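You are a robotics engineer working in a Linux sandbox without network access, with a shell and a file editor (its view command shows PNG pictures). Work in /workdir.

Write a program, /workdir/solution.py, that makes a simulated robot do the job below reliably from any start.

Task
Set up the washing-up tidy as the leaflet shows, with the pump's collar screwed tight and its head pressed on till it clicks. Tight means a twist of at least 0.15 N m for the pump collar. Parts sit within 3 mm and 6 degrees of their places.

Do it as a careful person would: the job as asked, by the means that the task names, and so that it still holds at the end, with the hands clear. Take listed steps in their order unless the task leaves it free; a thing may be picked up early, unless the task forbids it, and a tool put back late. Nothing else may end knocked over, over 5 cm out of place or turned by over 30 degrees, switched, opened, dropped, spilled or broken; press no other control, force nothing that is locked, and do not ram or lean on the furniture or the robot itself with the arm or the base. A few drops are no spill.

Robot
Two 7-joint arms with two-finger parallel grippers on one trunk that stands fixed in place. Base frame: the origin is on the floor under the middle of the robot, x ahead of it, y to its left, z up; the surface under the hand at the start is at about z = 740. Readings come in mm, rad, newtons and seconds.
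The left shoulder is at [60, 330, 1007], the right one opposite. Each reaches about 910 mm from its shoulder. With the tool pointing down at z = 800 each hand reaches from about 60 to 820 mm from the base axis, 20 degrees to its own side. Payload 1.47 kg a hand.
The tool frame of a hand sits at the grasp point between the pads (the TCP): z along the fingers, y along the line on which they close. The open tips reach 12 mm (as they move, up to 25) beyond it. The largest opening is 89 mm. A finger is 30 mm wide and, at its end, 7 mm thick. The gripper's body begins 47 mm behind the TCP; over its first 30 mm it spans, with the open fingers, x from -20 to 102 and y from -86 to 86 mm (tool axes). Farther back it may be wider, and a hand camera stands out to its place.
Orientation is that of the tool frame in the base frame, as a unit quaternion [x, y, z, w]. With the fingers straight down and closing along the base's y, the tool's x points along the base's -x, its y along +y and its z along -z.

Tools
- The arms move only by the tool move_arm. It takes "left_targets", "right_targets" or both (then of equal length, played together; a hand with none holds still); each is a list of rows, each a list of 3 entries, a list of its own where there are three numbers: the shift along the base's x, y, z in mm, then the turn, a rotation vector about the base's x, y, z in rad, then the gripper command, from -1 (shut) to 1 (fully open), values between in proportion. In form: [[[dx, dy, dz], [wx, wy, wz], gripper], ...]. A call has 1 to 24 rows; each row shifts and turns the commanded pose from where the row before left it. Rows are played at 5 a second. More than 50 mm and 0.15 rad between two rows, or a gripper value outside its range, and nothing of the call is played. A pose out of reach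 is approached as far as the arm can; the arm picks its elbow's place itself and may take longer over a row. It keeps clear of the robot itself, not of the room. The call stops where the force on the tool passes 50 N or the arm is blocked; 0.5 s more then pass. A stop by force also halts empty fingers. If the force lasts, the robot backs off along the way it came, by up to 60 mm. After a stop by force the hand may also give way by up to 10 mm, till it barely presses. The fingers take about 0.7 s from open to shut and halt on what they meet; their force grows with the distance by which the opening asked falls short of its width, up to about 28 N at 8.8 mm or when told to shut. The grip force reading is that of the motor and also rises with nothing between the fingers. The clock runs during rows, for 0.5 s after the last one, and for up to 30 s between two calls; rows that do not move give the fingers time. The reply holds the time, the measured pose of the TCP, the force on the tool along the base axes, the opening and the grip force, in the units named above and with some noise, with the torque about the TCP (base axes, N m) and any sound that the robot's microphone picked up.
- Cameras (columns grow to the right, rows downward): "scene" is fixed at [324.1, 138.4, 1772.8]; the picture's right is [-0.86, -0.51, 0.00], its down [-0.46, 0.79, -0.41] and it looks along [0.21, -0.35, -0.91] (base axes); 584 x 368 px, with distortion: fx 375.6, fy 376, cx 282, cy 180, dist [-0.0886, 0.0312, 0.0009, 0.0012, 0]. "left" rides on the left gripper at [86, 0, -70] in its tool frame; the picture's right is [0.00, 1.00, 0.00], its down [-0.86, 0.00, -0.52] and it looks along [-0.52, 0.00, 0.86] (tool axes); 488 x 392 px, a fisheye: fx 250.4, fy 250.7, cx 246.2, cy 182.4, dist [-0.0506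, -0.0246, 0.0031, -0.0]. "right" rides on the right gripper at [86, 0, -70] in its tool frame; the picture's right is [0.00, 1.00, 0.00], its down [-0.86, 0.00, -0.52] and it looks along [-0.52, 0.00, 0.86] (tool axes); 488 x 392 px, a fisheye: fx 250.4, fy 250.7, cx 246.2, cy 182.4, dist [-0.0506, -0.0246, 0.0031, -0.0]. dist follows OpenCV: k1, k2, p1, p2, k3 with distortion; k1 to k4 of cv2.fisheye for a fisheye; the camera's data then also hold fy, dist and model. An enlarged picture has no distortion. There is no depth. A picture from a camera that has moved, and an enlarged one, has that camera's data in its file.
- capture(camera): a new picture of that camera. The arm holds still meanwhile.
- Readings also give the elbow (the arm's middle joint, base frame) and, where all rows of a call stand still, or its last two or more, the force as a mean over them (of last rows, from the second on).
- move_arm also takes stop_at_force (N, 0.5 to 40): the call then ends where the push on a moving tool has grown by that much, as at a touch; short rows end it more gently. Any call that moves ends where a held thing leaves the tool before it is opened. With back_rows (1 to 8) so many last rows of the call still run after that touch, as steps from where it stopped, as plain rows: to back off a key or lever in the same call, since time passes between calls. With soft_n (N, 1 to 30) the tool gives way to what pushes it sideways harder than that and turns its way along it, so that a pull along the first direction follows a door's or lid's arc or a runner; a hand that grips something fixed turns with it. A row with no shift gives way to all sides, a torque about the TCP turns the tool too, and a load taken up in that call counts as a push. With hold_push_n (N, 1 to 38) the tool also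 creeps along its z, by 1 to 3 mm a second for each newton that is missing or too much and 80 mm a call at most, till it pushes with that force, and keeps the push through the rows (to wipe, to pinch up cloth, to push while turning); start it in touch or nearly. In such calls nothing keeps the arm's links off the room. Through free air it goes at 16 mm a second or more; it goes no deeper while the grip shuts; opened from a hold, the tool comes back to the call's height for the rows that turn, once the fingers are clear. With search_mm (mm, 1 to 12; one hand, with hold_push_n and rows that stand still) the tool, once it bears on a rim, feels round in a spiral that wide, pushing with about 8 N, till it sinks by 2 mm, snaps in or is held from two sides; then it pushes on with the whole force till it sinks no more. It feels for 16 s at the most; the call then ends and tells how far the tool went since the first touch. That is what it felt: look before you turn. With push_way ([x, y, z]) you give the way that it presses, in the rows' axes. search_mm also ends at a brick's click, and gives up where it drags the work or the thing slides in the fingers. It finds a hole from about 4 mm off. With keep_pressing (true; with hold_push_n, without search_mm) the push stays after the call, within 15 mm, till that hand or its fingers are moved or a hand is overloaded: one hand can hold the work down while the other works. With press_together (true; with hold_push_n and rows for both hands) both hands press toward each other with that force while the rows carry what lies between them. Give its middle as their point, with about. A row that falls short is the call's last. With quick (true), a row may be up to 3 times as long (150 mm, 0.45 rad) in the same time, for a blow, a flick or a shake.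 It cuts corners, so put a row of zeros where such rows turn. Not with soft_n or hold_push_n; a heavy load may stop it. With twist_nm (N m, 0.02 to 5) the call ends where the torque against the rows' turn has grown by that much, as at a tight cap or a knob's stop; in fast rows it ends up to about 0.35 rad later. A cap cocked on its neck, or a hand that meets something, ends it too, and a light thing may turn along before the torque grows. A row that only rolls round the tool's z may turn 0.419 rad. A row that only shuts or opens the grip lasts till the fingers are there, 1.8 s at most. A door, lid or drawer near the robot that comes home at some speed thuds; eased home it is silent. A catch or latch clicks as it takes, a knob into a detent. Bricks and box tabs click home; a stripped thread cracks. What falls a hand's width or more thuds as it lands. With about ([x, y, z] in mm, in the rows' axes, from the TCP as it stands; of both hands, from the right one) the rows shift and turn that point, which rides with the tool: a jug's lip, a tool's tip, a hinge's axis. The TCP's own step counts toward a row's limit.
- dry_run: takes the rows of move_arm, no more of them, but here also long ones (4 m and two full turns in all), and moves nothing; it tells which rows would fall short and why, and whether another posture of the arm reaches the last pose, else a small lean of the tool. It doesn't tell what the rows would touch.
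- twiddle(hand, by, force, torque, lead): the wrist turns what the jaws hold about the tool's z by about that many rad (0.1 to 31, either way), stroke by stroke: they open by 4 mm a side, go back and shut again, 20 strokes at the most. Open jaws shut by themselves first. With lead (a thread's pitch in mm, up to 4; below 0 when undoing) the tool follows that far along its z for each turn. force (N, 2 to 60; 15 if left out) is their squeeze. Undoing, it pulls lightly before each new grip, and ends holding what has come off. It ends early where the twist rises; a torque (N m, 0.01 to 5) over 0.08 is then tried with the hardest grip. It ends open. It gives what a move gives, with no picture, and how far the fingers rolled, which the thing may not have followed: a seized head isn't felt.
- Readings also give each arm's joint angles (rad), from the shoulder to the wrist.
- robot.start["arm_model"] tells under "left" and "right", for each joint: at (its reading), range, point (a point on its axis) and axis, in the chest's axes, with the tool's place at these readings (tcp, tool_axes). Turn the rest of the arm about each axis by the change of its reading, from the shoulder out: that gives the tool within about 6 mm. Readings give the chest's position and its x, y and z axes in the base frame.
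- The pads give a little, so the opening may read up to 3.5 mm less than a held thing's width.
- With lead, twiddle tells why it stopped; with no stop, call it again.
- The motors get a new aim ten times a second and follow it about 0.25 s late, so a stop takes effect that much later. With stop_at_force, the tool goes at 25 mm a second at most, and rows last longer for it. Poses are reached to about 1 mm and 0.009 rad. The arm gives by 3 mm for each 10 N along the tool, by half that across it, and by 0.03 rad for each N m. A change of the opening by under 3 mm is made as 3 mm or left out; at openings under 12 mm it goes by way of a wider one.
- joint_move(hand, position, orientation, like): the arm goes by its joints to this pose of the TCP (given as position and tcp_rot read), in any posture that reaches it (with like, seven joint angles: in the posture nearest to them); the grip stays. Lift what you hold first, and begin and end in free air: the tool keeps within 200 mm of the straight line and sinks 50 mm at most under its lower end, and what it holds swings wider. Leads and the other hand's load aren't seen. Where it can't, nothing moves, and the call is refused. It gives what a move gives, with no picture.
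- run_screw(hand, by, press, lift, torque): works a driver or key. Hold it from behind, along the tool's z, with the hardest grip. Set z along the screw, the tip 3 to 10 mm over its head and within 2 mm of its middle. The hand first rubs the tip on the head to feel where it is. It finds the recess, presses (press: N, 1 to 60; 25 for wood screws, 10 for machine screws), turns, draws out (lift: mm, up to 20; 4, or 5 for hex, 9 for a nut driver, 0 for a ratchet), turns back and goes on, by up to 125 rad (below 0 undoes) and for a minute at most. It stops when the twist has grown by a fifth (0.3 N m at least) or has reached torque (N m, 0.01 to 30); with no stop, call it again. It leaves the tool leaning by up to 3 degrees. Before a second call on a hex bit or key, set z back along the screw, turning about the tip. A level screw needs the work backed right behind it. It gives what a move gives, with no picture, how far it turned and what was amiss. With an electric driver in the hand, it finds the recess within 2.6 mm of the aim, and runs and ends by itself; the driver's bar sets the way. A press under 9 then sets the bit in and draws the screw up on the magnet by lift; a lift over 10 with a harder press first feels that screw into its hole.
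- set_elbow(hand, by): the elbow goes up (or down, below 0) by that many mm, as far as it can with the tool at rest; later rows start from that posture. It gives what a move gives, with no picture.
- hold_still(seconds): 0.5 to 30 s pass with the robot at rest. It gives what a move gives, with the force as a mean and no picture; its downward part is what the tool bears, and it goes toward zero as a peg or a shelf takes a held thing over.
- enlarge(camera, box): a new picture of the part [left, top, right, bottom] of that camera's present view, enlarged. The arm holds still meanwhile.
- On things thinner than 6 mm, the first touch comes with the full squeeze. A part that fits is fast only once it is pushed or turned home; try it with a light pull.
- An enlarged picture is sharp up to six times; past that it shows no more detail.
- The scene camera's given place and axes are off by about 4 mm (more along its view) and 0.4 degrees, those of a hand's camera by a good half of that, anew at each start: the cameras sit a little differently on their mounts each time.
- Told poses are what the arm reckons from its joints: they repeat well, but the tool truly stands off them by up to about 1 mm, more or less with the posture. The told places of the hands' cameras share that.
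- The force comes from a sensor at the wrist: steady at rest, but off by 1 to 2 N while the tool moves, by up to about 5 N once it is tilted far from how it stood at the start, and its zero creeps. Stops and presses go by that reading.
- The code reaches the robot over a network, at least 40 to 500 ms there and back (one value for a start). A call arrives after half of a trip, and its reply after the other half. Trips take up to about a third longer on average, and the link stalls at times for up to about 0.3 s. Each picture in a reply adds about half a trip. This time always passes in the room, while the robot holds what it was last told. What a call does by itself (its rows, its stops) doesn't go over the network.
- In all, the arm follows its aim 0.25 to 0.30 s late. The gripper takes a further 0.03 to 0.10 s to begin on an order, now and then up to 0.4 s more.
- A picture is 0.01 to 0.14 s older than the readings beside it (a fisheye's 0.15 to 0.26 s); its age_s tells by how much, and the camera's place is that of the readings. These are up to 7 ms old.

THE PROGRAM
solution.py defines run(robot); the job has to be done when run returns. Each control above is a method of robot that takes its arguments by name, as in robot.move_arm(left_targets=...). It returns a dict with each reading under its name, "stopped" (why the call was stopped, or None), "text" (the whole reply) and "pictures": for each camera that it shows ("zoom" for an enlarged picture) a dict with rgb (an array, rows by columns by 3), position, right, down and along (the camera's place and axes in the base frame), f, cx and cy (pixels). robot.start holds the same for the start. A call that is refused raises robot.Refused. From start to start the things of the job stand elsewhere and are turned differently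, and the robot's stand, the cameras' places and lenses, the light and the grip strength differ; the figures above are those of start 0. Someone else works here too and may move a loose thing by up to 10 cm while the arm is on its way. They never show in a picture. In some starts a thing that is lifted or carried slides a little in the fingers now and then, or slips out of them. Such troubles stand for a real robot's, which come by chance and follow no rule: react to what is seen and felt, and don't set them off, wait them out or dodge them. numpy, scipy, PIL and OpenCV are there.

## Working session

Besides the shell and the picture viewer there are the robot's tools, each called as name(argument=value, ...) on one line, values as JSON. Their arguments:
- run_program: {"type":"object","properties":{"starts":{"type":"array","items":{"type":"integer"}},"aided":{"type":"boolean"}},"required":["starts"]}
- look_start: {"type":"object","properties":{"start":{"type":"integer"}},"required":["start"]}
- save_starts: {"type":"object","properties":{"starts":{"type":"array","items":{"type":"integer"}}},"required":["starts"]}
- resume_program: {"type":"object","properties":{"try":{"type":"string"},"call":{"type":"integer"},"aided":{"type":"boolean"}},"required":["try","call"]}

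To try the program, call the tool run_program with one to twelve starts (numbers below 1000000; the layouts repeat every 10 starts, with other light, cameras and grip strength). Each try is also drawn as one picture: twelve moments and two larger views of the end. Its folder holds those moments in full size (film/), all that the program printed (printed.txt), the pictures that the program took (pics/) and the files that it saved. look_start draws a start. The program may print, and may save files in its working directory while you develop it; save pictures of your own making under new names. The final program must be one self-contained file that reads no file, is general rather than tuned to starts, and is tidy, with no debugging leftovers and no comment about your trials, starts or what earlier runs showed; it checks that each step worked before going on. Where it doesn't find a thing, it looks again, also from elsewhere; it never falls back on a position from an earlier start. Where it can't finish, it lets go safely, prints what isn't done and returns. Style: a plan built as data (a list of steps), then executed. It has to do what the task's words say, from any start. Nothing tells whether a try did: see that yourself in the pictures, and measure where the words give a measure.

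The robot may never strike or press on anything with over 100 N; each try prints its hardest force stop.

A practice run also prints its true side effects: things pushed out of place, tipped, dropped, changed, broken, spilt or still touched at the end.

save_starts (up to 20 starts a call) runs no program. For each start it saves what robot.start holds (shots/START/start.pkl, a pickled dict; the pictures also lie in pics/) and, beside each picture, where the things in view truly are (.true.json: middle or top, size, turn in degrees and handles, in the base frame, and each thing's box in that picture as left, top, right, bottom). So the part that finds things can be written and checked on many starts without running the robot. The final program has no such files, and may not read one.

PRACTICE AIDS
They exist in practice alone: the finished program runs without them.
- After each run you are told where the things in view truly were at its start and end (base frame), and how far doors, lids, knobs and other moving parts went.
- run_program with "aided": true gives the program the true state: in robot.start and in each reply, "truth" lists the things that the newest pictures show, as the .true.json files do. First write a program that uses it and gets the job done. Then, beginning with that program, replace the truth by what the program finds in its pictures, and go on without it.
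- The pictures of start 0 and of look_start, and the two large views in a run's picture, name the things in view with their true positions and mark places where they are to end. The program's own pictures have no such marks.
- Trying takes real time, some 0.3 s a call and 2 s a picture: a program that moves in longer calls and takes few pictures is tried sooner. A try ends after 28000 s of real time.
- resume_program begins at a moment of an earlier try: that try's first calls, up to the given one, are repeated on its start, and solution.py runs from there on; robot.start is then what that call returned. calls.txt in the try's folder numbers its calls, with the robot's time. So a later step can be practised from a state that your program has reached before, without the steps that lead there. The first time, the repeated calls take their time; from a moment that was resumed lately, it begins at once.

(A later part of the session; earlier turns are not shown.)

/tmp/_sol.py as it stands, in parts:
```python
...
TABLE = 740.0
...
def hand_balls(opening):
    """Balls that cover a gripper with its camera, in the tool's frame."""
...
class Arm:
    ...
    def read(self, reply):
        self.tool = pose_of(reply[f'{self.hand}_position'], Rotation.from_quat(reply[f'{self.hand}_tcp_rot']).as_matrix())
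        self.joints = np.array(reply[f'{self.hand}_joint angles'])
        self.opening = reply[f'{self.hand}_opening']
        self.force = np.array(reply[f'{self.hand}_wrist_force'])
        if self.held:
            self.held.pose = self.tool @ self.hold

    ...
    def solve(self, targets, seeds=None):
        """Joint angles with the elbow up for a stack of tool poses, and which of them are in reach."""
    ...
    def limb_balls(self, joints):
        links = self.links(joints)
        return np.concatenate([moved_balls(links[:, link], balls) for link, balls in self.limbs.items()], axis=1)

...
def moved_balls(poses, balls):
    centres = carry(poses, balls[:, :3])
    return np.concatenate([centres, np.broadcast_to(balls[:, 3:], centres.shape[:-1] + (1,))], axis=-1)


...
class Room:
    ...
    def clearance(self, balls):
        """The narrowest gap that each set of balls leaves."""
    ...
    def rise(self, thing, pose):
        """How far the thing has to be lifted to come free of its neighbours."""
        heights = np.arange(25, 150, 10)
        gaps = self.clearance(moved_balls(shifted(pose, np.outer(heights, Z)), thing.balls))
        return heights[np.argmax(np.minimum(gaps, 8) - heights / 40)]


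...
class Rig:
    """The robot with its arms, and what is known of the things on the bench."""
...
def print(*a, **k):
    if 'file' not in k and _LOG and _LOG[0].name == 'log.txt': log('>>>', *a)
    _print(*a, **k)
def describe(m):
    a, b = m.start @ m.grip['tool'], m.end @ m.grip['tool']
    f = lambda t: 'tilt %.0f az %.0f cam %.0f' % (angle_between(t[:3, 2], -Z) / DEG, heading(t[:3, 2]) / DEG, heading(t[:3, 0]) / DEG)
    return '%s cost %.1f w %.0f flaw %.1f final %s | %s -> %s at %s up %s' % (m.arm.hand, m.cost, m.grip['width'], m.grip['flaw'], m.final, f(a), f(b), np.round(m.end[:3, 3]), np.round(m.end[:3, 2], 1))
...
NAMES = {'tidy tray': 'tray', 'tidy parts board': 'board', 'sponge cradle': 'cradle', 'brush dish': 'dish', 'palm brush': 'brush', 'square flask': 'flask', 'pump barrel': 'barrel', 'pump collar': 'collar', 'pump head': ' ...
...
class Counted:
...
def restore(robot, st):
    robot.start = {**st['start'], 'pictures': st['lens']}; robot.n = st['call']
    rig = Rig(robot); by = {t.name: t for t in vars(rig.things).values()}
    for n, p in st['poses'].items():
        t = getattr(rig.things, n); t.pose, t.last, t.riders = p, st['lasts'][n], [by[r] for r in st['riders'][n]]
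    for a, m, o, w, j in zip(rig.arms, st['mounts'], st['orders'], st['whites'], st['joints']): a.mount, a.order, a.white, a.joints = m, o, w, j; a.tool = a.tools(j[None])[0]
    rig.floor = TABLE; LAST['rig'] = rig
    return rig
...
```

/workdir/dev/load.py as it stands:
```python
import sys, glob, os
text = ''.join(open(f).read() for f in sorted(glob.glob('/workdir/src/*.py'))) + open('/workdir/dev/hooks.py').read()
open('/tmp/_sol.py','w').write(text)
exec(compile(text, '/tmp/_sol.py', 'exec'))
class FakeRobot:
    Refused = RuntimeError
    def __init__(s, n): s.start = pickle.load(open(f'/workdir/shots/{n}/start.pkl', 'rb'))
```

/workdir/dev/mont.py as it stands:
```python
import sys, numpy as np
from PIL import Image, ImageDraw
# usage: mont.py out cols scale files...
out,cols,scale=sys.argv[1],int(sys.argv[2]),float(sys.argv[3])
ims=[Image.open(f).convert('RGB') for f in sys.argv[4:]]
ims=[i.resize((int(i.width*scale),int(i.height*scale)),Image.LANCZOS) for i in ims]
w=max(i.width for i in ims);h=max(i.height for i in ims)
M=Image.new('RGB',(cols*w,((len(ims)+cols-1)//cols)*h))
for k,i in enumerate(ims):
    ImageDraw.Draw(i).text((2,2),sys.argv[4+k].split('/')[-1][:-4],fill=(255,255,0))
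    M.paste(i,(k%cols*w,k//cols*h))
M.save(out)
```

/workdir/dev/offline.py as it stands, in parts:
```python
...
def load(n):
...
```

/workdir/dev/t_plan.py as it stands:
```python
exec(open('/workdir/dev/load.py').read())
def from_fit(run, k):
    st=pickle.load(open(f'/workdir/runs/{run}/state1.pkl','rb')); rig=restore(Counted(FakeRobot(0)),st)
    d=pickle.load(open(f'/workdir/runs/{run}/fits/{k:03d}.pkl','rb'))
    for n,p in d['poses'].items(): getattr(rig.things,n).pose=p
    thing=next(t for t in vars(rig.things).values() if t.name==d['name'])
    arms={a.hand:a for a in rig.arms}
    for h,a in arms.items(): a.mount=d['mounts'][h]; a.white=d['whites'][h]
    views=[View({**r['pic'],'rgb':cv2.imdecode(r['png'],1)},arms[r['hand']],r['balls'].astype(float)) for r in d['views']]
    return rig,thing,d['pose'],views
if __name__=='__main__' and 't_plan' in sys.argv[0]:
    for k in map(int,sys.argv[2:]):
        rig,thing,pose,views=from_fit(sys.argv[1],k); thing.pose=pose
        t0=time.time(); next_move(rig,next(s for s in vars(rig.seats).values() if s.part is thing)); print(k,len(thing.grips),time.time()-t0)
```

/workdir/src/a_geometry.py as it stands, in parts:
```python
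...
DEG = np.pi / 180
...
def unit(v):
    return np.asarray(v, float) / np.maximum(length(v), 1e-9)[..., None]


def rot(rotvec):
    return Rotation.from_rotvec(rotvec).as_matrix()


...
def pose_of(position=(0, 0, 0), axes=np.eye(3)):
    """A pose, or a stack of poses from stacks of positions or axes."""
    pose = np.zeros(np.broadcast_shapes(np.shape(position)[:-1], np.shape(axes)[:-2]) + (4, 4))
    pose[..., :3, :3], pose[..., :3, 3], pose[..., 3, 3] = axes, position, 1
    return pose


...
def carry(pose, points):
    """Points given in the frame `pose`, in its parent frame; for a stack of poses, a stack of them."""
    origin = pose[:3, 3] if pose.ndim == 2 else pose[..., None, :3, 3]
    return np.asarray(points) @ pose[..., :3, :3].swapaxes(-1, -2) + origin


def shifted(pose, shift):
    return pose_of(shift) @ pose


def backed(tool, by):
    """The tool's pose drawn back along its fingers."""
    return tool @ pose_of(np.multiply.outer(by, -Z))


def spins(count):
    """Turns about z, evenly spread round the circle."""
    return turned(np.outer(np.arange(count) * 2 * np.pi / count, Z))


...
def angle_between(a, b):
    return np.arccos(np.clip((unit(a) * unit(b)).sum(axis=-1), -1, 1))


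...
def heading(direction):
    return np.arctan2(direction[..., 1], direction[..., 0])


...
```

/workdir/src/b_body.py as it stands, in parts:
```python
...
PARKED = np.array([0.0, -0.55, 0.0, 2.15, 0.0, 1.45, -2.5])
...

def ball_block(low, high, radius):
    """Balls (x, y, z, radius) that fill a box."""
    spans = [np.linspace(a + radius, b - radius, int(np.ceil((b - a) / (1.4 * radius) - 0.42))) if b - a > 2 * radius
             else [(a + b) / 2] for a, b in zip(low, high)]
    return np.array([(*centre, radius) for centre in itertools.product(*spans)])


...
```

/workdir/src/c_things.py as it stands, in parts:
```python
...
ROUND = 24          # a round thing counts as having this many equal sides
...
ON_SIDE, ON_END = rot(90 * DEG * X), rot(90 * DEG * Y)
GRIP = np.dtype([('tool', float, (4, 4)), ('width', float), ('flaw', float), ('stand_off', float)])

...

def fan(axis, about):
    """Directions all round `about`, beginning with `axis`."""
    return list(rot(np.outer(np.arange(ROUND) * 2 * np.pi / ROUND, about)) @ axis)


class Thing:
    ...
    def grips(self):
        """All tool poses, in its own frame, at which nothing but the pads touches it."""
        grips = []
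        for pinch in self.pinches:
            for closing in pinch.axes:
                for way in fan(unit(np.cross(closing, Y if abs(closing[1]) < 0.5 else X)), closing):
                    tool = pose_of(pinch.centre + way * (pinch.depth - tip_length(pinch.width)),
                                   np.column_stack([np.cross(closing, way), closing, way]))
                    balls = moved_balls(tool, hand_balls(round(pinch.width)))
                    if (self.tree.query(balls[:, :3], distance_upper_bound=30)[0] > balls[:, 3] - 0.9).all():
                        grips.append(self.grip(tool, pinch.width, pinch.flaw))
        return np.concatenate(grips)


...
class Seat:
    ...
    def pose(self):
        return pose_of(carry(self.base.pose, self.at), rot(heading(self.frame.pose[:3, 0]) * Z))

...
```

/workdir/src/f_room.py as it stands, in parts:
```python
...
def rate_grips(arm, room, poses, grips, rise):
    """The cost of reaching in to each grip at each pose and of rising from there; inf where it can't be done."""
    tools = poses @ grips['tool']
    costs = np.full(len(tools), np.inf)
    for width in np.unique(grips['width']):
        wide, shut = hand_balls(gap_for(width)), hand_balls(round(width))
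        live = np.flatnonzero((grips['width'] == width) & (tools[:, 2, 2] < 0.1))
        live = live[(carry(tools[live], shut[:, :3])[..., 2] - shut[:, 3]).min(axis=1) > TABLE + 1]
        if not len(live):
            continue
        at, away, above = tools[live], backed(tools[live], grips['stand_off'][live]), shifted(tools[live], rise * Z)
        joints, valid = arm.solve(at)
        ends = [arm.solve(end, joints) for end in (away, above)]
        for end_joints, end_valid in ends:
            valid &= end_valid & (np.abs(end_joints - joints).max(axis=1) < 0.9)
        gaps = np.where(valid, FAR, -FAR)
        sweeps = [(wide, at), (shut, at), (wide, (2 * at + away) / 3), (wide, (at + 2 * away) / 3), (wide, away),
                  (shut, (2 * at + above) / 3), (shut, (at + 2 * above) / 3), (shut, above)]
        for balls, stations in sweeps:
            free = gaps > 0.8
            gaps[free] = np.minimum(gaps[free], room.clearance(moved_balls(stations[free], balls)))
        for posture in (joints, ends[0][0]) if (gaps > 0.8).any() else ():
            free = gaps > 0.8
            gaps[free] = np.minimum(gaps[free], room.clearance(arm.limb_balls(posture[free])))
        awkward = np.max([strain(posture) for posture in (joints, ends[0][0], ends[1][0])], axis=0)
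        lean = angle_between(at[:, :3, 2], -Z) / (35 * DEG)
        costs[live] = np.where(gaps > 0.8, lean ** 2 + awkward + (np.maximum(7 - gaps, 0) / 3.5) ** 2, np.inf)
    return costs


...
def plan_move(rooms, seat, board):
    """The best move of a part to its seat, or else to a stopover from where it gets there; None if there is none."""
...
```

```bash
cd /workdir && cat > dev/t_why.py <<'E'
exec(open('/workdir/dev/t_plan.py').read())
def why(rig,thing,*but):
    for arm in rig.arms:
        room=rig.room(arm,thing,*but,parked=True); rise=room.rise(thing,thing.pose)
        G=thing.grips; var=(thing.pose@spins(thing.sides))
        tools=(var[None]@G['tool'][:,None]).reshape(-1,4,4); g=np.repeat(G,thing.sides)
        ok=tools[:,2,2]<0.1
        ok&=np.array([ (carry(t,hand_balls(round(w))[:,:3])[:,2]-hand_balls(round(w))[:,3]).min()>TABLE+1 for t,w in zip(tools,g['width'])])
        tools,g=tools[ok],g[ok]
        j,v=arm.solve(tools); away=backed(tools,g['stand_off']); above=shifted(tools,rise*Z)
        v1=arm.solve(away,j)[1]; v2=arm.solve(above,j)[1]
        cl=lambda T,f: np.array([room.clearance(moved_balls(t[None],hand_balls(f(w))))[0] for t,w in zip(T,g['width'])])
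        c0=cl(tools,gap_for); c1=cl(away,gap_for); c2=cl(above,round); c3=room.clearance(arm.limb_balls(j))
        print(arm.hand,'rise',rise,'n',len(tools),'ik',v.sum(),'ik all',(v&v1&v2).sum(),'| hand at',(c0>.8).sum(),'away',((c0>.8)&(c1>.8)).sum(),'above',((c0>.8)&(c1>.8)&(c2>.8)).sum(),'| ik+hand',(v&(c0>.8)).sum(),(v&v1&v2&(c0>.8)).sum(),(v&v1&v2&(c0>.8)&(c1>.8)&(c2>.8)).sum(),'limbs',(v&v1&v2&(c0>.8)&(c1>.8)&(c2>.8)&(c3>.8)).sum())
        score=np.where(v,np.minimum(c0,10),-99)
        for i in np.argsort(-score)[:4]: print('    w %.0f flaw %.1f tilt %.0f az %.0f cam %.0f ik %d%d%d gaps %.1f %.1f %.1f %.1f'%(g['width'][i],g['flaw'][i],angle_between(tools[i,:3,2],-Z)/DEG,heading(tools[i,:3,2])/DEG,heading(tools[i,:3,0])/DEG,v[i],v1[i],v2[i],c0[i],c1[i],c2[i],c3[i]),j[i])
def from_state(run,k): return restore(Counted(FakeRobot(0)),pickle.load(open(f'/workdir/runs/{run}/state{k}.pkl','rb')))
if 't_why' in sys.argv[0]:
    rig=from_state(sys.argv[1],int(sys.argv[2])); th=rig.things; t=getattr(th,sys.argv[3])
    print({k:np.round(x.middle).tolist() for k,x in vars(th).items() if x.pose is not None}, 'tilt', angle_between(t.pose[:3,2],Z)/DEG)
    why(rig,t); print('without rail'); why(rig,t,th.rail)
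E
export OMP_NUM_THREADS=1 OPENBLAS_NUM_THREADS=1; python3 dev/t_why.py 017_start0 6 collar > /tmp/a.txt & python3 dev/t_why.py 017_start4 2 dish >/tmp/b.txt; wait; cat /tmp/a.txt /tmp/b.txt; python3 dev/mont.py /tmp/m.png 1 1 runs/017_start0/fits/013.jpg runs/017_start4/fits/011.jpg runs/017_start2/fits/015.jpg; tail -12 runs/017_start3/log.txt | cut -c1-250
```

```text
{'tray': [561.0, -89.0, 763.0], 'board': [586.0, -88.0, 767.0], 'leaflet': [862.0, -354.0, 871.0], 'cradle': [548.0, -89.0, 780.0], 'dish': [547.0, -170.0, 773.0], 'brush': [548.0, -170.0, 802.0], 'flask': [561.0, -7.0, 821.0], 'barrel': [561.0, -6.0, 844.0], 'collar': [802.0, -92.0, 749.0], 'head': [748.0, 76.0, 753.0], 'rail': [704.0, -98.0, 823.0]} tilt 0.045036410119720344
left rise 25 n 216 ik 4 ik all 4 | hand at 90 away 64 above 62 | ik+hand 0 0 0 limbs 0
    w 36 flaw 0.7 tilt 45 az -57 cam -57 ik 111 gaps -6.1 -6.5 -6.1 25.3 [ 0.43  1.36  0.08  0.72  0.73  0.49 -1.12]
    w 36 flaw 0.7 tilt 45 az -42 cam -42 ik 111 gaps -25.6 -21.8 -24.9 -20.2 [ 0.48  1.28  0.09  0.91  0.49  0.2  -0.71]
    w 36 flaw 0.7 tilt 45 az -12 cam -12 ik 111 gaps -28.0 -22.9 -30.2 -36.4 [ 0.57  1.3  -0.09  0.86 -0.64  0.3   0.92]
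    w 36 flaw 0.7 tilt 45 az -27 cam -27 ik 111 gaps -43.0 -21.2 -35.6 -39.2 [ 0.53  1.27 -0.04  0.97 -0.12  0.11  0.18]
right rise 25 n 216 ik 34 ik all 34 | hand at 90 away 64 above 62 | ik+hand 8 8 0 limbs 0
    w 36 flaw 0.7 tilt 15 az 18 cam 18 ik 111 gaps 8.1 -4.1 1.7 40.0 [ 0.31  1.21  0.    0.78  0.    0.89 -0.01]
    w 36 flaw 0.7 tilt 15 az 3 cam 3 ik 111 gaps 8.1 -4.6 1.5 40.0 [ 0.33  1.23 -0.01  0.74 -0.08  0.92  0.32]
    w 36 flaw 0.7 tilt 15 az -12 cam -12 ik 111 gaps 7.6 -5.1 1.0 40.0 [ 0.35  1.31 -0.01  0.58 -0.15  1.03  0.62]
    w 36 flaw 0.7 tilt 15 az -12 cam 168 ik 111 gaps 7.5 -14.5 -9.0 40.0 [ 0.35  1.31 -0.01  0.58 -0.15  1.03 -2.52]
without rail
left rise 25 n 216 ik 4 ik all 4 | hand at 102 away 95 above 93 | ik+hand 0 0 0 limbs 0
    w 36 flaw 0.7 tilt 45 az -57 cam -57 ik 111 gaps 0.6 16.6 22.4 25.3 [ 0.43  1.36  0.08  0.72  0.73  0.49 -1.12]
    w 36 flaw 0.7 tilt 45 az -42 cam -42 ik 111 gaps -10.4 13.6 14.2 -20.2 [ 0.48  1.28  0.09  0.91  0.49  0.2  -0.71]
    w 36 flaw 0.7 tilt 45 az -12 cam -12 ik 111 gaps -10.9 14.9 14.1 -36.4 [ 0.57  1.3  -0.09  0.86 -0.64  0.3   0.92]
    w 36 flaw 0.7 tilt 45 az -27 cam -27 ik 111 gaps -10.9 13.0 14.1 -39.2 [ 0.53  1.27 -0.04  0.97 -0.12  0.11  0.18]
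right rise 25 n 216 ik 34 ik all 34 | hand at 102 away 95 above 93 | ik+hand 13 13 13 limbs 13
    w 36 flaw 0.7 tilt 15 az -12 cam -12 ik 111 gaps 8.1 26.0 22.1 40.0 [ 0.35  1.31 -0.01  0.58 -0.15  1.03  0.62]
    w 36 flaw 0.7 tilt 15 az 18 cam 18 ik 111 gaps 8.1 19.3 21.8 40.0 [ 0.31  1.21  0.    0.78  0.    0.89 -0.01]
    w 36 flaw 0.7 tilt 15 az 3 cam 3 ik 111 gaps 8.1 24.9 23.1 40.0 [ 0.33  1.23 -0.01  0.74 -0.08  0.92  0.32]
    w 36 flaw 0.7 tilt 15 az 3 cam -177 ik 111 gaps 8.1 24.9 23.1 40.0 [ 0.33  1.23 -0.01  0.74 -0.08  0.92 -2.83]
{'tray': [561.0, 9.0, 762.0], 'board': [585.0, 9.0, 766.0], 'leaflet': [853.0, -235.0, 875.0], 'cradle': [548.0, 10.0, 780.0], 'dish': [773.0, 34.0, 753.0], 'brush': [645.0, -181.0, 786.0], 'flask': [575.0, 269.0, 809.0], 'barrel': [650.0, 195.0, 824.0], 'collar': [736.0, 137.0, 753.0], 'head': [657.0, 103.0, 760.0], 'rail': [704.0, -0.0, 819.0]} tilt 0.055916556534346316
left rise 25 n 240 ik 51 ik all 49 | hand at 57 away 43 above 43 | ik+hand 0 0 0 limbs 0
    w 54 flaw 0.5 tilt 45 az -87 cam -87 ik 111 gaps -2.1 13.4 3.6 11.7 [ 0.17  1.32  0.06  0.68  0.81  1.1  -1.72]
    w 54 flaw 0.5 tilt 60 az -87 cam -87 ik 111 gaps -2.2 15.3 11.2 -23.8 [ 0.1   1.39  0.08  0.67  1.08  1.17 -1.92]
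    w 54 flaw 0.5 tilt 15 az -57 cam -57 ik 111 gaps -8.9 -3.0 -6.1 40.0 [ 0.34  1.24  0.01  0.69  0.17  1.01 -0.73]
    w 54 flaw 0.5 tilt 15 az -57 cam 123 ik 111 gaps -8.9 -3.0 -6.1 40.0 [0.34 1.24 0.01 0.69 0.17 1.01 2.41]
right rise 25 n 240 ik 27 ik all 27 | hand at 57 away 43 above 43 | ik+hand 0 0 0 limbs 0
    w 54 flaw 0.5 tilt 45 az 78 cam 78 ik 111 gaps -14.0 -10.2 -9.8 22.3 [ 0.29  1.24  0.07  0.85  0.87  0.82 -1.6 ]
    w 54 flaw 0.5 tilt 60 az 18 cam 18 ik 111 gaps -14.4 -6.0 -11.8 -18.8 [ 0.61  1.17 -0.03  1.38  0.52 -0.49 -0.29]
    w 54 flaw 0.5 tilt 60 az 78 cam 78 ik 111 gaps -14.4 -10.2 -14.4 -13.3 [ 0.23  1.25  0.09  0.92  1.25  0.86 -1.95]
    w 54 flaw 0.5 tilt 45 az 18 cam 18 ik 111 gaps -15.1 -10.3 -24.1 40.0 [ 0.63  1.06 -0.25  1.38 -0.27 -0.05  0.56]
without rail
left rise 25 n 240 ik 51 ik all 49 | hand at 134 away 129 above 129 | ik+hand 32 30 30 limbs 28
    w 54 flaw 0.5 tilt 15 az 18 cam 18 ik 110 gaps 16.8 30.2 27.2 40.0 [ 0.45  1.3  -0.02  0.59 -0.19  1.07  0.83]
    w 54 flaw 0.5 tilt 15 az -12 cam -12 ik 111 gaps 17.2 32.9 31.6 40.0 [ 0.41  1.15 -0.01  0.87 -0.06  0.86  0.22]
    w 54 flaw 0.5 tilt 15 az 3 cam 3 ik 111 gaps 17.2 38.9 31.5 40.0 [ 0.43  1.19 -0.01  0.8  -0.13  0.93  0.54]
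    w 54 flaw 0.5 tilt 15 az -27 cam -27 ik 111 gaps 13.3 25.0 19.5 40.0 [ 0.39  1.14  0.    0.89  0.03  0.85 -0.11]
right rise 25 n 240 ik 27 ik all 27 | hand at 134 away 129 above 129 | ik+hand 9 9 9 limbs 9
    w 54 flaw 0.5 tilt 30 az -12 cam -12 ik 111 gaps 12.0 20.4 30.7 40.0 [ 0.57  1.21 -0.04  0.83 -0.47  0.77  1.07]
    w 54 flaw 0.5 tilt 30 az 3 cam 3 ik 111 gaps 14.0 25.9 33.2 40.0 [ 0.54  1.12 -0.04  1.04 -0.38  0.55  0.77]
    w 54 flaw 0.5 tilt 30 az -12 cam 168 ik 111 gaps 12.0 20.4 29.0 40.0 [ 0.57  1.21 -0.04  0.83 -0.47  0.77 -2.07]
    w 54 flaw 0.5 tilt 30 az 3 cam -177 ik 111 gaps 14.0 25.9 31.1 40.0 [ 0.54  1.12 -0.04  1.04 -0.38  0.55 -2.38]
  move pump head left cost 6.9 w 7 flaw 6.0 final False | tilt 21 az -37 cam -169 -> tilt 21 az 177 cam 46 at [483. 177. 747.] up [0. 0. 1.]
   ! call 318 t 662 joint_move  stopped (left hand): the held thing left the tool; the commanded pose is now the measured one HEARD  thud
>>> press the pump head on till it clicks: the pump head slipped out of the fingers
  seek pump head [([623.0, 73.0, 766.0], np.float64(0.32)), ([623.0, 75.0, 755.0], np.float64(0.3)), ([623.0, 74.0, 762.0], np.float64(0.26))]
   [58] pump head mid [624.2  72.8 768.2] tilt 88.2 yaw 127.5 score 0.76 [0.84 0.71] share [1. 1.] moved -1.0 {t89 s0.76 g205 c0.59 | t88 s0.76 g204 c0.58 | t90 s0.50 g105 c0.49 | t90 s0.52 g114 c0.47 | t90 s0.45 g91 c0.49}
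>>> press the pump head on till it clicks: there is no way to move the pump head
>>> press the pump head on till it clicks: there is no way to move the pump head
>>> press the pump head on till it clicks: there is no way to move the pump head
>>> press the pump head on till it clicks: there is no way to move the pump head
>>> press the pump head on till it clicks: there is no way to move the pump head
>>> Not done: press the pump head on till it clicks; point the spout at the cradle; stand the cloth rail in its holes; check that all still sits; draw the hands back
END call 333 t 689.3 cpu 182
```

View /tmp/m.png

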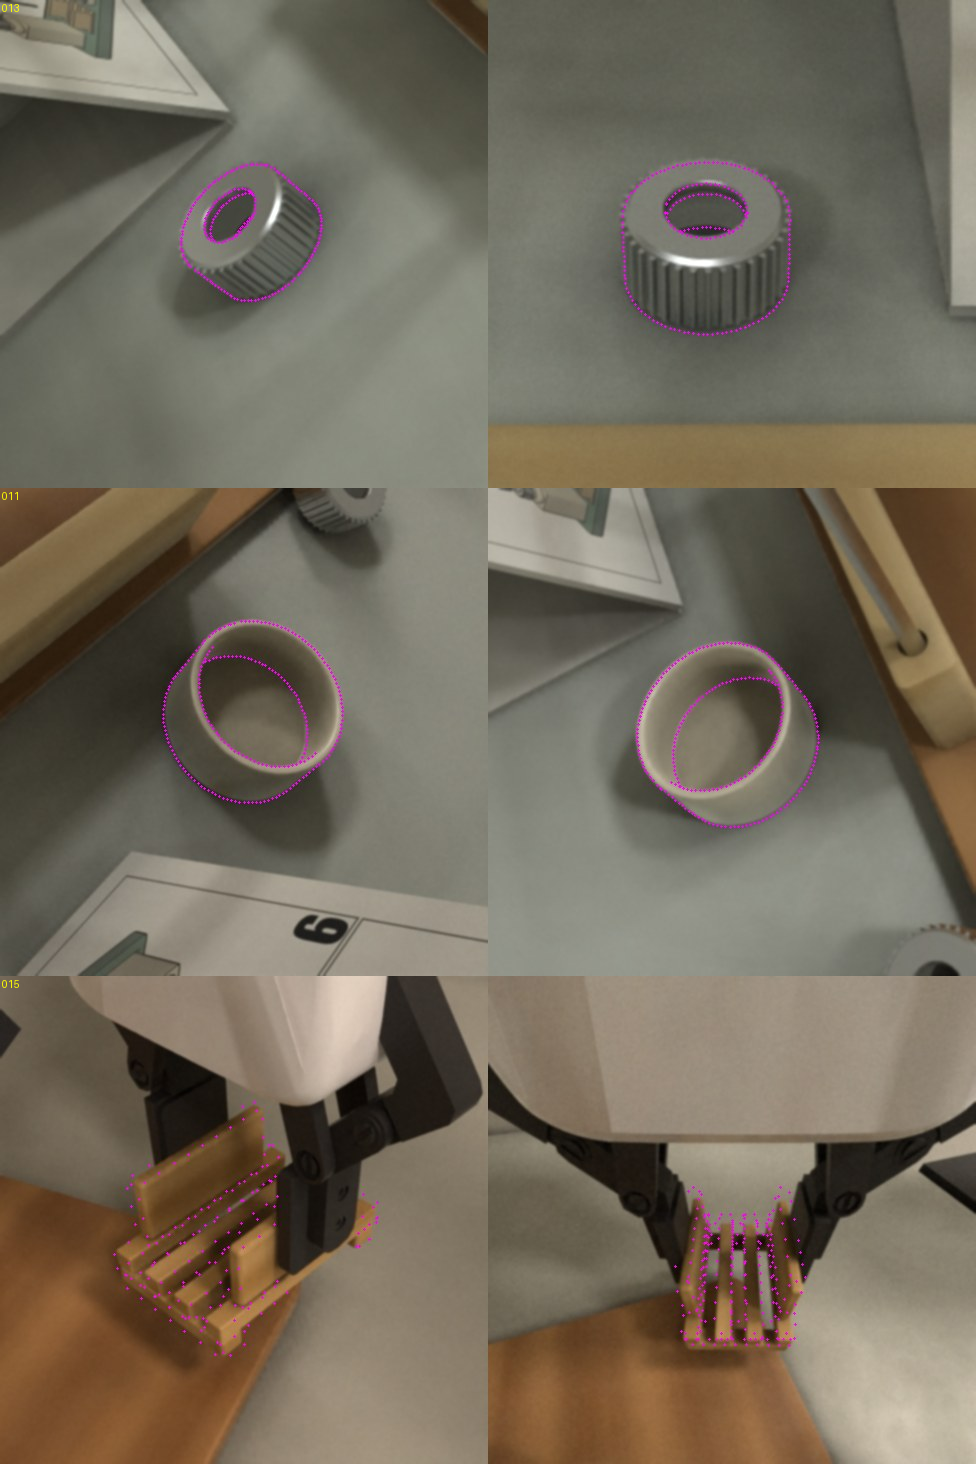

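```bash
cd /workdir && export OMP_NUM_THREADS=1 OPENBLAS_NUM_THREADS=1; cat > /tmp/w.py <<'E'
exec(open('/workdir/dev/t_why.py').read())
rig,thing,pose,views=from_fit('017_start3',58); thing.pose=pose
print(np.round(pose,2)); why(rig,thing)
a=rig.arms[0]; print(np.round(a.pivots), np.round(a.zero_tool[:3,3])); print(rig.robot.start['arm_model']['left']['range'])
E
python3 /tmp/w.py; for r in 0 2 3 4; do head -11 runs/017_start$r/log.txt | grep -E "board|tray|mount|leaflet" | cut -c1-150; done; python3 dev/mont.py /tmp/m.png 1 1 runs/017_start3/fits/058.jpg runs/017_start3/fits/057.jpg
```

```text
[[ -0.51  -0.36  -0.78 641.72]
 [  0.67   0.4   -0.62  68.05]
 [  0.54  -0.84   0.03 758.51]
 [  0.     0.     0.     1.  ]]
left rise 35 n 87 ik 64 ik all 61 | hand at 2 away 2 above 2 | ik+hand 2 2 2 limbs 2
    w 7 flaw 6.0 tilt 48 az -89 cam -2 ik 111 gaps 2.4 11.1 18.7 40.0 [ 0.13  0.67  0.05  1.79  1.15  0.9  -0.77]
    w 7 flaw 6.0 tilt 48 az -89 cam 178 ik 111 gaps 2.4 11.1 18.7 40.0 [0.13 0.67 0.05 1.79 1.15 0.9  2.38]
    w 7 flaw 6.0 tilt 56 az -89 cam -174 ik 111 gaps -1.0 9.3 18.6 40.0 [0.09 0.71 0.05 1.78 1.26 1.   2.49]
    w 7 flaw 6.0 tilt 56 az -89 cam 6 ik 111 gaps -1.0 9.3 18.6 40.0 [ 0.09  0.71  0.05  1.78  1.26  1.   -0.66]
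right rise 35 n 87 ik 44 ik all 39 | hand at 2 away 2 above 2 | ik+hand 0 0 0 limbs 0
    w 7 flaw 6.0 tilt 62 az -36 cam 44 ik 111 gaps -2.1 20.9 10.7 40.0 [ 0.99  1.07 -0.07  1.2  -1.12  1.23  1.  ]
    w 7 flaw 6.0 tilt 62 az -36 cam -136 ik 111 gaps -2.1 20.9 10.7 40.0 [ 0.99  1.07 -0.07  1.2  -1.12  1.23 -2.14]
    w 59 flaw 4.0 tilt 35 az 105 cam 31 ik 111 gaps -2.4 3.3 9.3 40.0 [ 0.42  0.92  0.05  1.31  0.72  0.92 -0.59]
    w 59 flaw 4.0 tilt 35 az 105 cam -149 ik 111 gaps -2.4 1.2 9.3 40.0 [0.42 0.92 0.05 1.31 0.72 0.92 2.55]
[[  60.  330. 1007.]
 [  60.  330. 1007.]
 [  -3.  443. 1270.]
 [  35.  415. 1291.]
 [ 305.  199. 1356.]
 [ 305.  199. 1356.]
 [ 362.  149. 1259.]] [ 362.  149. 1109.]
[[-3.05433, 3.05433], [-2.02458, 2.05949], [-3.05433, 3.05433], [-0.05236, 3.15905], [-3.05433, 3.05433], [-1.65806, 3.10669], [-3.05433, 3.05433]]
STEP 0 find the tray and the parts call 0 t None cpu 1
   [0] board mid [584.4 -89.1 766.7] tilt 0.2 yaw -89.8 score 0.58 [0.58 0.6 ] share [0.78 1.  ] moved -1.0 
   [1] tray mid [560.6 -89.  761.1] tilt 0.3 yaw -89.9 score 0.60 [0.56 0.66] share [1. 1.] moved -1.0 
   [2] leaflet mid [ 860.9 -352.2  871.2] tilt 0.9 yaw -90.5 score 0.55 [0.63 0.55] share [0.23 0.8 ] moved -1.0 {t0 s0.34 g408 c0.93 | t1 s0.55 g2632
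   [3] tray mid [560.7 -88.8 762. ] tilt 0.3 yaw -90.1 score 0.63 [0.59 0.61 0.63 0.51 0.73 0.71] share [1. 1. 1. 1. 1. 1.] moved 0.9 
   mount [ 1.39  1.32 -2.88  0.04 -0.2   0.16]
   mount [-2.4  -2.45  1.21 -0.58  0.15  0.4 ]
   [4] board mid [585.7 -88.2 766.9] tilt 0.1 yaw -90.1 score 0.65 [0.8  0.59 0.36 0.61 0.82 0.74] share [0.32 0.39 0.37 0.84 0.58 0.47] moved 1.6 
   [5] leaflet mid [ 861.7 -353.7  870.8] tilt 0.8 yaw -90.6 score 0.58 [0.37 0.61 0.61 0.5  0.   0.  ] share [0.04 0.65 0.3  0.1  0.   0.  ] moved 1.
STEP 0 find the tray and the parts call 0 t None cpu 1
   [0] board mid [589.2 -93.2 761.3] tilt 0.6 yaw -90.0 score 0.67 [0.63 0.72] share [0.9 1. ] moved -1.0 
   [1] tray mid [566.3 -95.  756. ] tilt 0.4 yaw -90.4 score 0.58 [0.59 0.59] share [1. 1.] moved -1.0 
   [2] leaflet mid [ 860.8 -371.7  866.7] tilt 0.2 yaw -89.4 score 0.53 [0.52 0.57] share [0.65 0.64] moved -1.0 {t0 s0.53 g2901 c0.73 | t0 s0.42 g144
   [3] tray mid [561.7 -90.8 757.4] tilt 0.3 yaw -89.8 score 0.64 [0.64 0.56 0.64 0.69 0.74 0.58] share [1. 1. 1. 1. 1. 1.] moved 6.4 
   mount [ 0.35 -4.08 -0.4  -0.27  0.21 -0.08]
   mount [ 1.79 -0.01 -1.   -0.06  0.29 -0.17]
   [4] board mid [588.1 -90.2 763.1] tilt 0.4 yaw -89.8 score 0.71 [0.83 0.62 0.67 0.96 0.66 0.73] share [0.43 0.44 0.47 0.18 0.55 0.47] moved 3.7 
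   [5] leaflet mid [ 858.6 -368.   867.6] tilt 0.4 yaw -88.8 score 0.57 [0.   0.62 0.53 0.   0.   0.  ] share [0.   0.67 0.18 0.   0.   0.01] moved 4.
STEP 0 find the tray and the parts call 0 t None cpu 0
   [0] board mid [582.8 -41.4 766.7] tilt 0.7 yaw -89.9 score 0.48 [0.57 0.42] share [0.82 1.  ] moved -1.0 
   [1] tray mid [558.7 -42.  758.5] tilt 0.9 yaw -90.3 score 0.61 [0.59 0.65] share [0.88 0.88] moved -1.0 
   [2] leaflet mid [ 841.6 -320.2  871.1] tilt 0.4 yaw -90.6 score 0.60 [0.57 0.62] share [0.3  0.83] moved -1.0 
   [3] tray mid [561.8 -41.  759.2] tilt 0.2 yaw -89.9 score 0.62 [0.62 0.61 0.6  0.72 0.61 0.61] share [1. 1. 1. 1. 1. 1.] moved 3.4 
   mount [-0.29 -1.28  8.51  0.1   0.02 -0.36]
   mount [-0.74  1.75 -4.86 -0.23  0.22 -0.07]
   [4] board mid [585.7 -40.8 763.3] tilt 0.3 yaw -89.9 score 0.60 [0.54 0.47 0.54 0.6  0.82 0.65] share [0.56 0.21 0.57 0.73 0.45 0.41] moved 4.6 
   [5] leaflet mid [ 849.3 -320.7  869.5] tilt 0.2 yaw -90.5 score 0.63 [0.65 0.65 0.66 0.   0.   0.  ] share [0.27 0.47 0.32 0.   0.   0.  ] moved 7.
STEP 0 find the tray and the parts call 0 t None cpu 0
   [0] board mid [585.4   7.4 766.8] tilt 0.3 yaw -90.0 score 0.59 [0.58 0.61] share [1. 1.] moved -1.0 
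   [1] tray mid [562.3   7.7 761.4] tilt 0.3 yaw -90.2 score 0.63 [0.62 0.66] share [1. 1.] moved -1.0 
   [2] leaflet mid [ 850.6 -238.   876.5] tilt 0.4 yaw -89.0 score 0.53 [0.51 0.56] share [0.82 0.85] moved -1.0 
   [3] tray mid [560.7   8.7 761.6] tilt 0.3 yaw -90.2 score 0.63 [0.56 0.6  0.58 0.6  0.72 0.75] share [1. 1. 1. 1. 1. 1.] moved 1.9 
   mount [-1.33  2.32 -0.81  0.16  0.13 -0.04]
   mount [ 0.57 -0.79  2.4   0.34  0.13  0.21]
   [4] board mid [585.1   9.4 765.7] tilt 0.4 yaw -90.1 score 0.61 [0.65 0.66 0.54 0.64 0.69 0.47] share [0.25 0.38 0.47 0.67 0.41 0.27] moved 2.3 
   [5] leaflet mid [ 852.7 -234.6  875. ] tilt 0.6 yaw -89.4 score 0.66 [0.   0.72 0.57 0.   0.   0.  ] share [0.   0.67 0.24 0.   0.   0.  ] moved 4.
```

View /tmp/m.png

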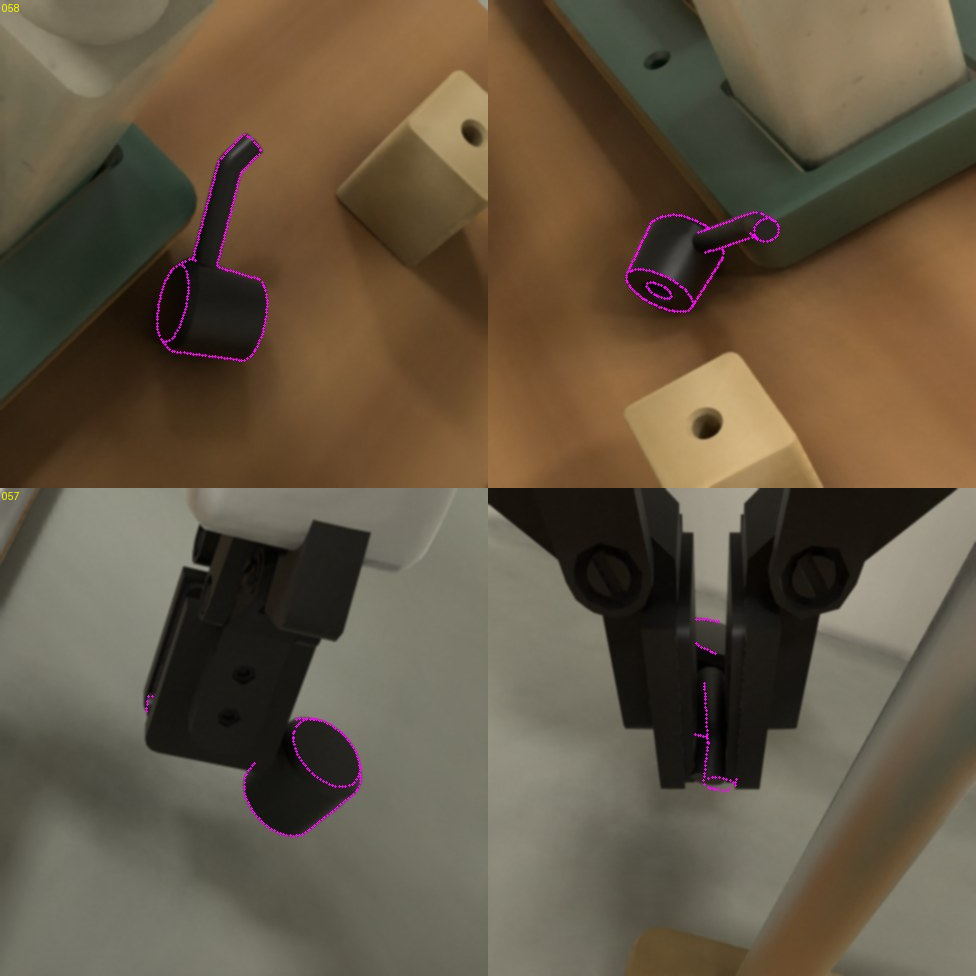

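```bash
cd /workdir && python3 - <<'E'
import json,glob,numpy as np
for n in range(10):
    T={}
    for f in glob.glob(f'shots/{n}/pics/*.true.json'):
        d=json.load(open(f)); d=d if isinstance(d,list) else d.get('things',d)
        for t in d: T[t['name']]=t
    if n==5: print(T['pump head'])
    out=[]
    for k in ('sponge cradle','brush dish','palm brush','square flask','pump collar','pump head'):
        if k not in T: out.append(k+' ?'); continue
        t=T[k]; c=np.array(t.get('middle',t.get('centre')))
        r=min(np.hypot(c[0]-60,c[1]-s*330) for s in (1,-1))
        out.append('%s (%d,%d,%d) t%s r%d'%(k.split()[1],*c,t.get('turn',t.get('turn_deg')),r))
    print(n,' | '.join(out))
E
ls runs/015_start5; tail -5 runs/015_start5/printed.txt
```

```text
0 cradle (460,-304,771) tNone r400 | dish (616,-305,763) tNone r556 | brush (766,-261,773) tNone r709 | flask (546,151,810) tNone r517 | collar (803,-93,749) tNone r779 | head (748,75,751) tNone r733
1 cradle (492,-235,771) tNone r442 | dish (616,-205,763) tNone r569 | brush (698,-176,786) tNone r656 | flask (585,205,810) tNone r539 | collar (742,175,749) tNone r699 | head (672,29,761) tNone r682
2 cradle (466,-341,771) tNone r406 | dish (601,-260,763) tNone r545 | brush (768,-261,779) tNone r711 | flask (561,264,766) tNone r505 | collar (688,-201,759) tNone r641 | head (666,-62,761) tNone r662
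3 cradle (427,-84,766) tNone r441 | dish (643,-241,763) tNone r589 | brush (716,-176,786) tNone r673 | flask (541,160,810) tNone r510 | collar (709,119,759) tNone r682 | head (793,23,751) tNone r794
4 cradle (538,-250,771) tNone r484 | dish (773,35,753) tNone r771 | brush (645,-180,786) tNone r603 | flask (575,270,810) tNone r518 | collar (736,138,754) tNone r702 | head (657,104,761) tNone r638
{'name': 'pump head', 'centre': [876.0, -22.0, 751.0], 'size': [59.0, 24.0, 22.0], 'yaw': -7.0, 'tilt': 0, 'foot_top_z': [740.0, 762.0], 'box': [197, 271, 207, 287]}
5 cradle (481,-46,767) tNone r507 | dish (666,-305,763) tNone r606 | brush (745,-281,786) tNone r686 | flask (638,88,810) tNone r626 | collar (711,-160,759) tNone r672 | head (876,-22,751) tNone r872
6 cradle (479,-146,771) tNone r457 | dish (616,-155,763) tNone r582 | brush (689,-70,786) tNone r680 | flask (569,290,810) tNone r510 | collar (707,265,759) tNone r650 | head (789,45,751) tNone r782
7 cradle (424,-158,766) tNone r402 | dish (616,-255,763) tNone r561 | brush (680,-238,786) tNone r626 | flask (625,314,766) tNone r565 | collar (789,20,749) tNone r792 | head (715,156,761) tNone r677
8 cradle (489,-425,766) tNone r439 | dish (718,-357,763) tNone r658 | brush (765,-246,778) tNone r709 | flask (576,22,810) tNone r600 | collar (746,65,749) tNone r735 | head (663,-200,761) tNone r616
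9 cradle (444,2,770) tNone r505 | dish (616,-205,763) tNone r569 | brush (671,-140,786) tNone r639 | flask (629,371,766) tNone r570 | collar (709,212,759) tNone r659 | head (666,38,761) tNone r672
calls.txt
film
film.png
pics
printed.txt
solution.py
  File "solution.py", line 1293, in run
    c=T.get('tidy tray',T['tidy parts board'])['centre']
                        ~^^^^^^^^^^^^^^^^^^^^
KeyError: 'tidy parts board'
```

```bash
cd /workdir && python3 - <<'E'
p='src/c_things.py'; s=open(p).read()
s=s.replace('''def fan(axis, about):
    """Directions all round `about`, beginning with `axis`."""
    return list(rot(np.outer(np.arange(ROUND) * 2 * np.pi / ROUND, about)) @ axis)''','''def fan(axis, about, count=ROUND):
    """Directions all round `about`, beginning with `axis`."""
    return list(rot(np.outer(np.arange(count) * 2 * np.pi / count, about)) @ axis)''')
s=s.replace("else X)), closing):","else X)), closing, 48):")
open(p,'w').write(s)
p='src/b_body.py'; s=open(p).read()
s=s.replace('''def ball_block(''','''def withdrawn(tool, by):
    """The tool's pose drawn back from a grip: upward where the fingers point about down, else along them."""
    closing, fingers = tool[..., :3, 1], tool[..., :3, 2]
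    way = np.where(fingers[..., 2:] < -np.cos(35 * DEG), unit(Z - closing * closing[..., 2:]), -fingers)
    return shifted(tool, way * np.asarray(by)[..., None])


def ball_block(''')
open(p,'w').write(s)
p='src/f_room.py'; s=open(p).read()
s=s.replace("backed(tools[live], grips['stand_off'][live])","withdrawn(tools[live], grips['stand_off'][live])")
open(p,'w').write(s)
p='src/j_job.py'; s=open(p).read()
s=s.replace("backed(","withdrawn(")
open(p,'w').write(s)
E
cat > dev/t_seq.py <<'E'
exec(open('/workdir/dev/t_why.py').read())
import json
P=pickle.load(open('/workdir/dev/poses.pkl','rb'))
def layout(n):
    rig=Rig(FakeRobot(n)); th=rig.things; rig.floor=TABLE
    T={}
    for f in glob.glob(f'/workdir/shots/{n}/pics/*.true.json'):
        d=json.load(open(f)); d=d if isinstance(d,list) else d.get('things',d)
        for t in d:
            if t['name'] in NAMES: T[NAMES[t['name']]]=t
    x,y=T['tray']['centre'][:2]; R=rot(-90*DEG*Z)
    th.tray.pose=pose_of((x,y,750),R); th.board.pose=pose_of((x+25,y,740),R)
    th.leaflet.pose=P[n]['poses']['leaflet'] if n in P else shifted(P[0]['poses']['leaflet'],(50,0,0))
    th.rail.pose=rig.seats.rail_holder.pose; th.barrel.pose=rig.seats.barrel_holder.pose
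    for k in ('cradle','dish','brush','flask','collar','head'):
        t=getattr(th,k)
        if n in P and T[k]['tilt']>2: t.pose=P[n]['poses'][k]
        else: t.pose=pose_of(T[k]['centre'],rot(T[k]['yaw']*DEG*Z))@pose_of(-t.mesh.middle)
    for a in rig.arms: a.joints=PARKED.copy(); a.tool=a.tools(PARKED[None])[0]
    return rig
if 't_seq' in sys.argv[0]:
  for n in map(int,sys.argv[1:]):
    rig=layout(n); print('== layout',n)
    for k in ('cradle','dish','brush','flask','barrel','collar','head','rail'):
        seat=getattr(rig.seats,k); t0=time.time()
        m=plan_move({arm: rig.room(arm, seat.part, parked=True) for arm in rig.arms}, seat, rig.things.board)
        if m is None or m.cost>3: print(' ',k,describe(m) if m else None,'%.0fs'%(time.time()-t0))
        if m is None or m.cost>10:
            m=plan_move({arm: rig.room(arm, seat.part, rig.things.rail, parked=True) for arm in rig.arms}, seat, rig.things.board)
            print('      without rail',describe(m) if m else None)
        seat.part.pose=seat.pose
E
export OMP_NUM_THREADS=1 OPENBLAS_NUM_THREADS=1; python3 dev/t_seq.py 0 1 2 3 4 > /tmp/a.txt 2>&1 & python3 dev/t_seq.py 5 6 7 8 9 >/tmp/b.txt 2>&1; wait; cat /tmp/a.txt /tmp/b.txt
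```

```text
== layout 0
  brush right cost 11.4 w 34 flaw 1.0 final True | tilt 25 az 11 cam 2 -> tilt 90 az 105 cam 105 at [ 548. -172.  764.] up [0. 0. 1.] 29s
      without rail right cost 11.4 w 34 flaw 1.0 final True | tilt 25 az 11 cam 2 -> tilt 90 az 105 cam 105 at [ 548. -172.  764.] up [0. 0. 1.]
  collar right cost 4.2 w 36 flaw 0.7 final True | tilt 15 az 2 cam 2 -> tilt 15 az 15 cam 15 at [561.  -8. 867.] up [0. 0. 1.] 0s
  head left cost 3.3 w 24 flaw 0.7 final True | tilt 0 az 0 cam 126 -> tilt 0 az 0 cam 60 at [561.  -8. 903.] up [0. 0. 1.] 1s
== layout 1
  head left cost 18.3 w 7 flaw 6.0 final False | tilt 33 az 26 cam -84 -> tilt 33 az -152 cam 98 at [516. 257. 750.] up [0. 0. 1.] 11s
      without rail left cost 10.8 w 59 flaw 4.0 final False | tilt 0 az 0 cam -2 -> tilt 0 az 0 cam -90 at [499. 240. 750.] up [0. 0. 1.]
== layout 2
  brush right cost 8.2 w 34 flaw 1.0 final True | tilt 25 az -2 cam 8 -> tilt 75 az 120 cam 120 at [ 548. -172.  764.] up [0. 0. 1.] 3s
  flask left cost 4.5 w 52 flaw 0.0 final True | tilt 45 az -67 cam -71 -> tilt 45 az -90 cam 90 at [561.  -8. 759.] up [0. 0. 1.] 1s
  head left cost 6.1 w 24 flaw 0.7 final True | tilt 23 az -60 cam 120 -> tilt 23 az -60 cam 120 at [561.  -8. 903.] up [0. 0. 1.] 2s
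== layout 3
  head left cost 3.7 w 24 flaw 0.7 final True | tilt 23 az -23 cam -23 -> tilt 22 az 60 cam 60 at [561.  42. 903.] up [0. 0. 1.] 1s
== layout 4
  dish None 0s
      without rail left cost 4.1 w 54 flaw 0.5 final True | tilt 15 az -23 cam -23 -> tilt 15 az -120 cam -120 at [548. -72. 759.] up [0. 0. 1.]
== layout 5
  head left cost 12.8 w 24 flaw 0.7 final True | tilt 45 az -37 cam -37 -> tilt 45 az -120 cam -120 at [611.  -8. 903.] up [0. 0. 1.] 11s
      without rail right cost 8.7 w 24 flaw 0.7 final True | tilt 37 az 23 cam 23 -> tilt 37 az -60 cam -60 at [611.  -8. 903.] up [0. 0. 1.]
== layout 6
  head left cost 9.0 w 24 flaw 0.7 final True | tilt 38 az -75 cam 105 -> tilt 38 az 75 cam -105 at [561. 142. 903.] up [0. 0. 1.] 1s
== layout 7
  flask left cost 4.5 w 52 flaw 0.0 final True | tilt 45 az -58 cam -60 -> tilt 45 az -90 cam 90 at [561.  42. 759.] up [0. 0. 1.] 1s
  collar left cost 3.0 w 36 flaw 0.7 final True | tilt 23 az -47 cam -47 -> tilt 23 az -15 cam -15 at [561.  42. 867.] up [0. 0. 1.] 1s
== layout 8
  brush right cost 12.2 w 42 flaw 0.0 final False | tilt 16 az 41 cam 8 -> tilt 68 az -0 cam -0 at [ 676. -350.  750.] up [0. 0. 1.] 30s
      without rail right cost 7.2 w 34 flaw 1.0 final True | tilt 21 az -9 cam 3 -> tilt 75 az 120 cam 120 at [ 548. -222.  764.] up [0. 0. 1.]
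  head right cost 12.7 w 7 flaw 6.0 final False | tilt 15 az 19 cam -71 -> tilt 15 az 180 cam 90 at [516. 107. 750.] up [0. 0. 1.] 16s
      without rail right cost 10.4 w 59 flaw 4.0 final False | tilt 0 az 0 cam 19 -> tilt 0 az 0 cam 180 at [516. 107. 750.] up [0. 0. 1.]
== layout 9
  flask left cost 4.0 w 52 flaw 0.0 final True | tilt 45 az -104 cam -106 -> tilt 45 az -90 cam 90 at [561.  92. 759.] up [0. 0. 1.] 1s
  head left cost 6.2 w 24 flaw 0.7 final True | tilt 23 az -60 cam 120 -> tilt 23 az -60 cam 120 at [561.  92. 903.] up [0. 0. 1.] 2s
```

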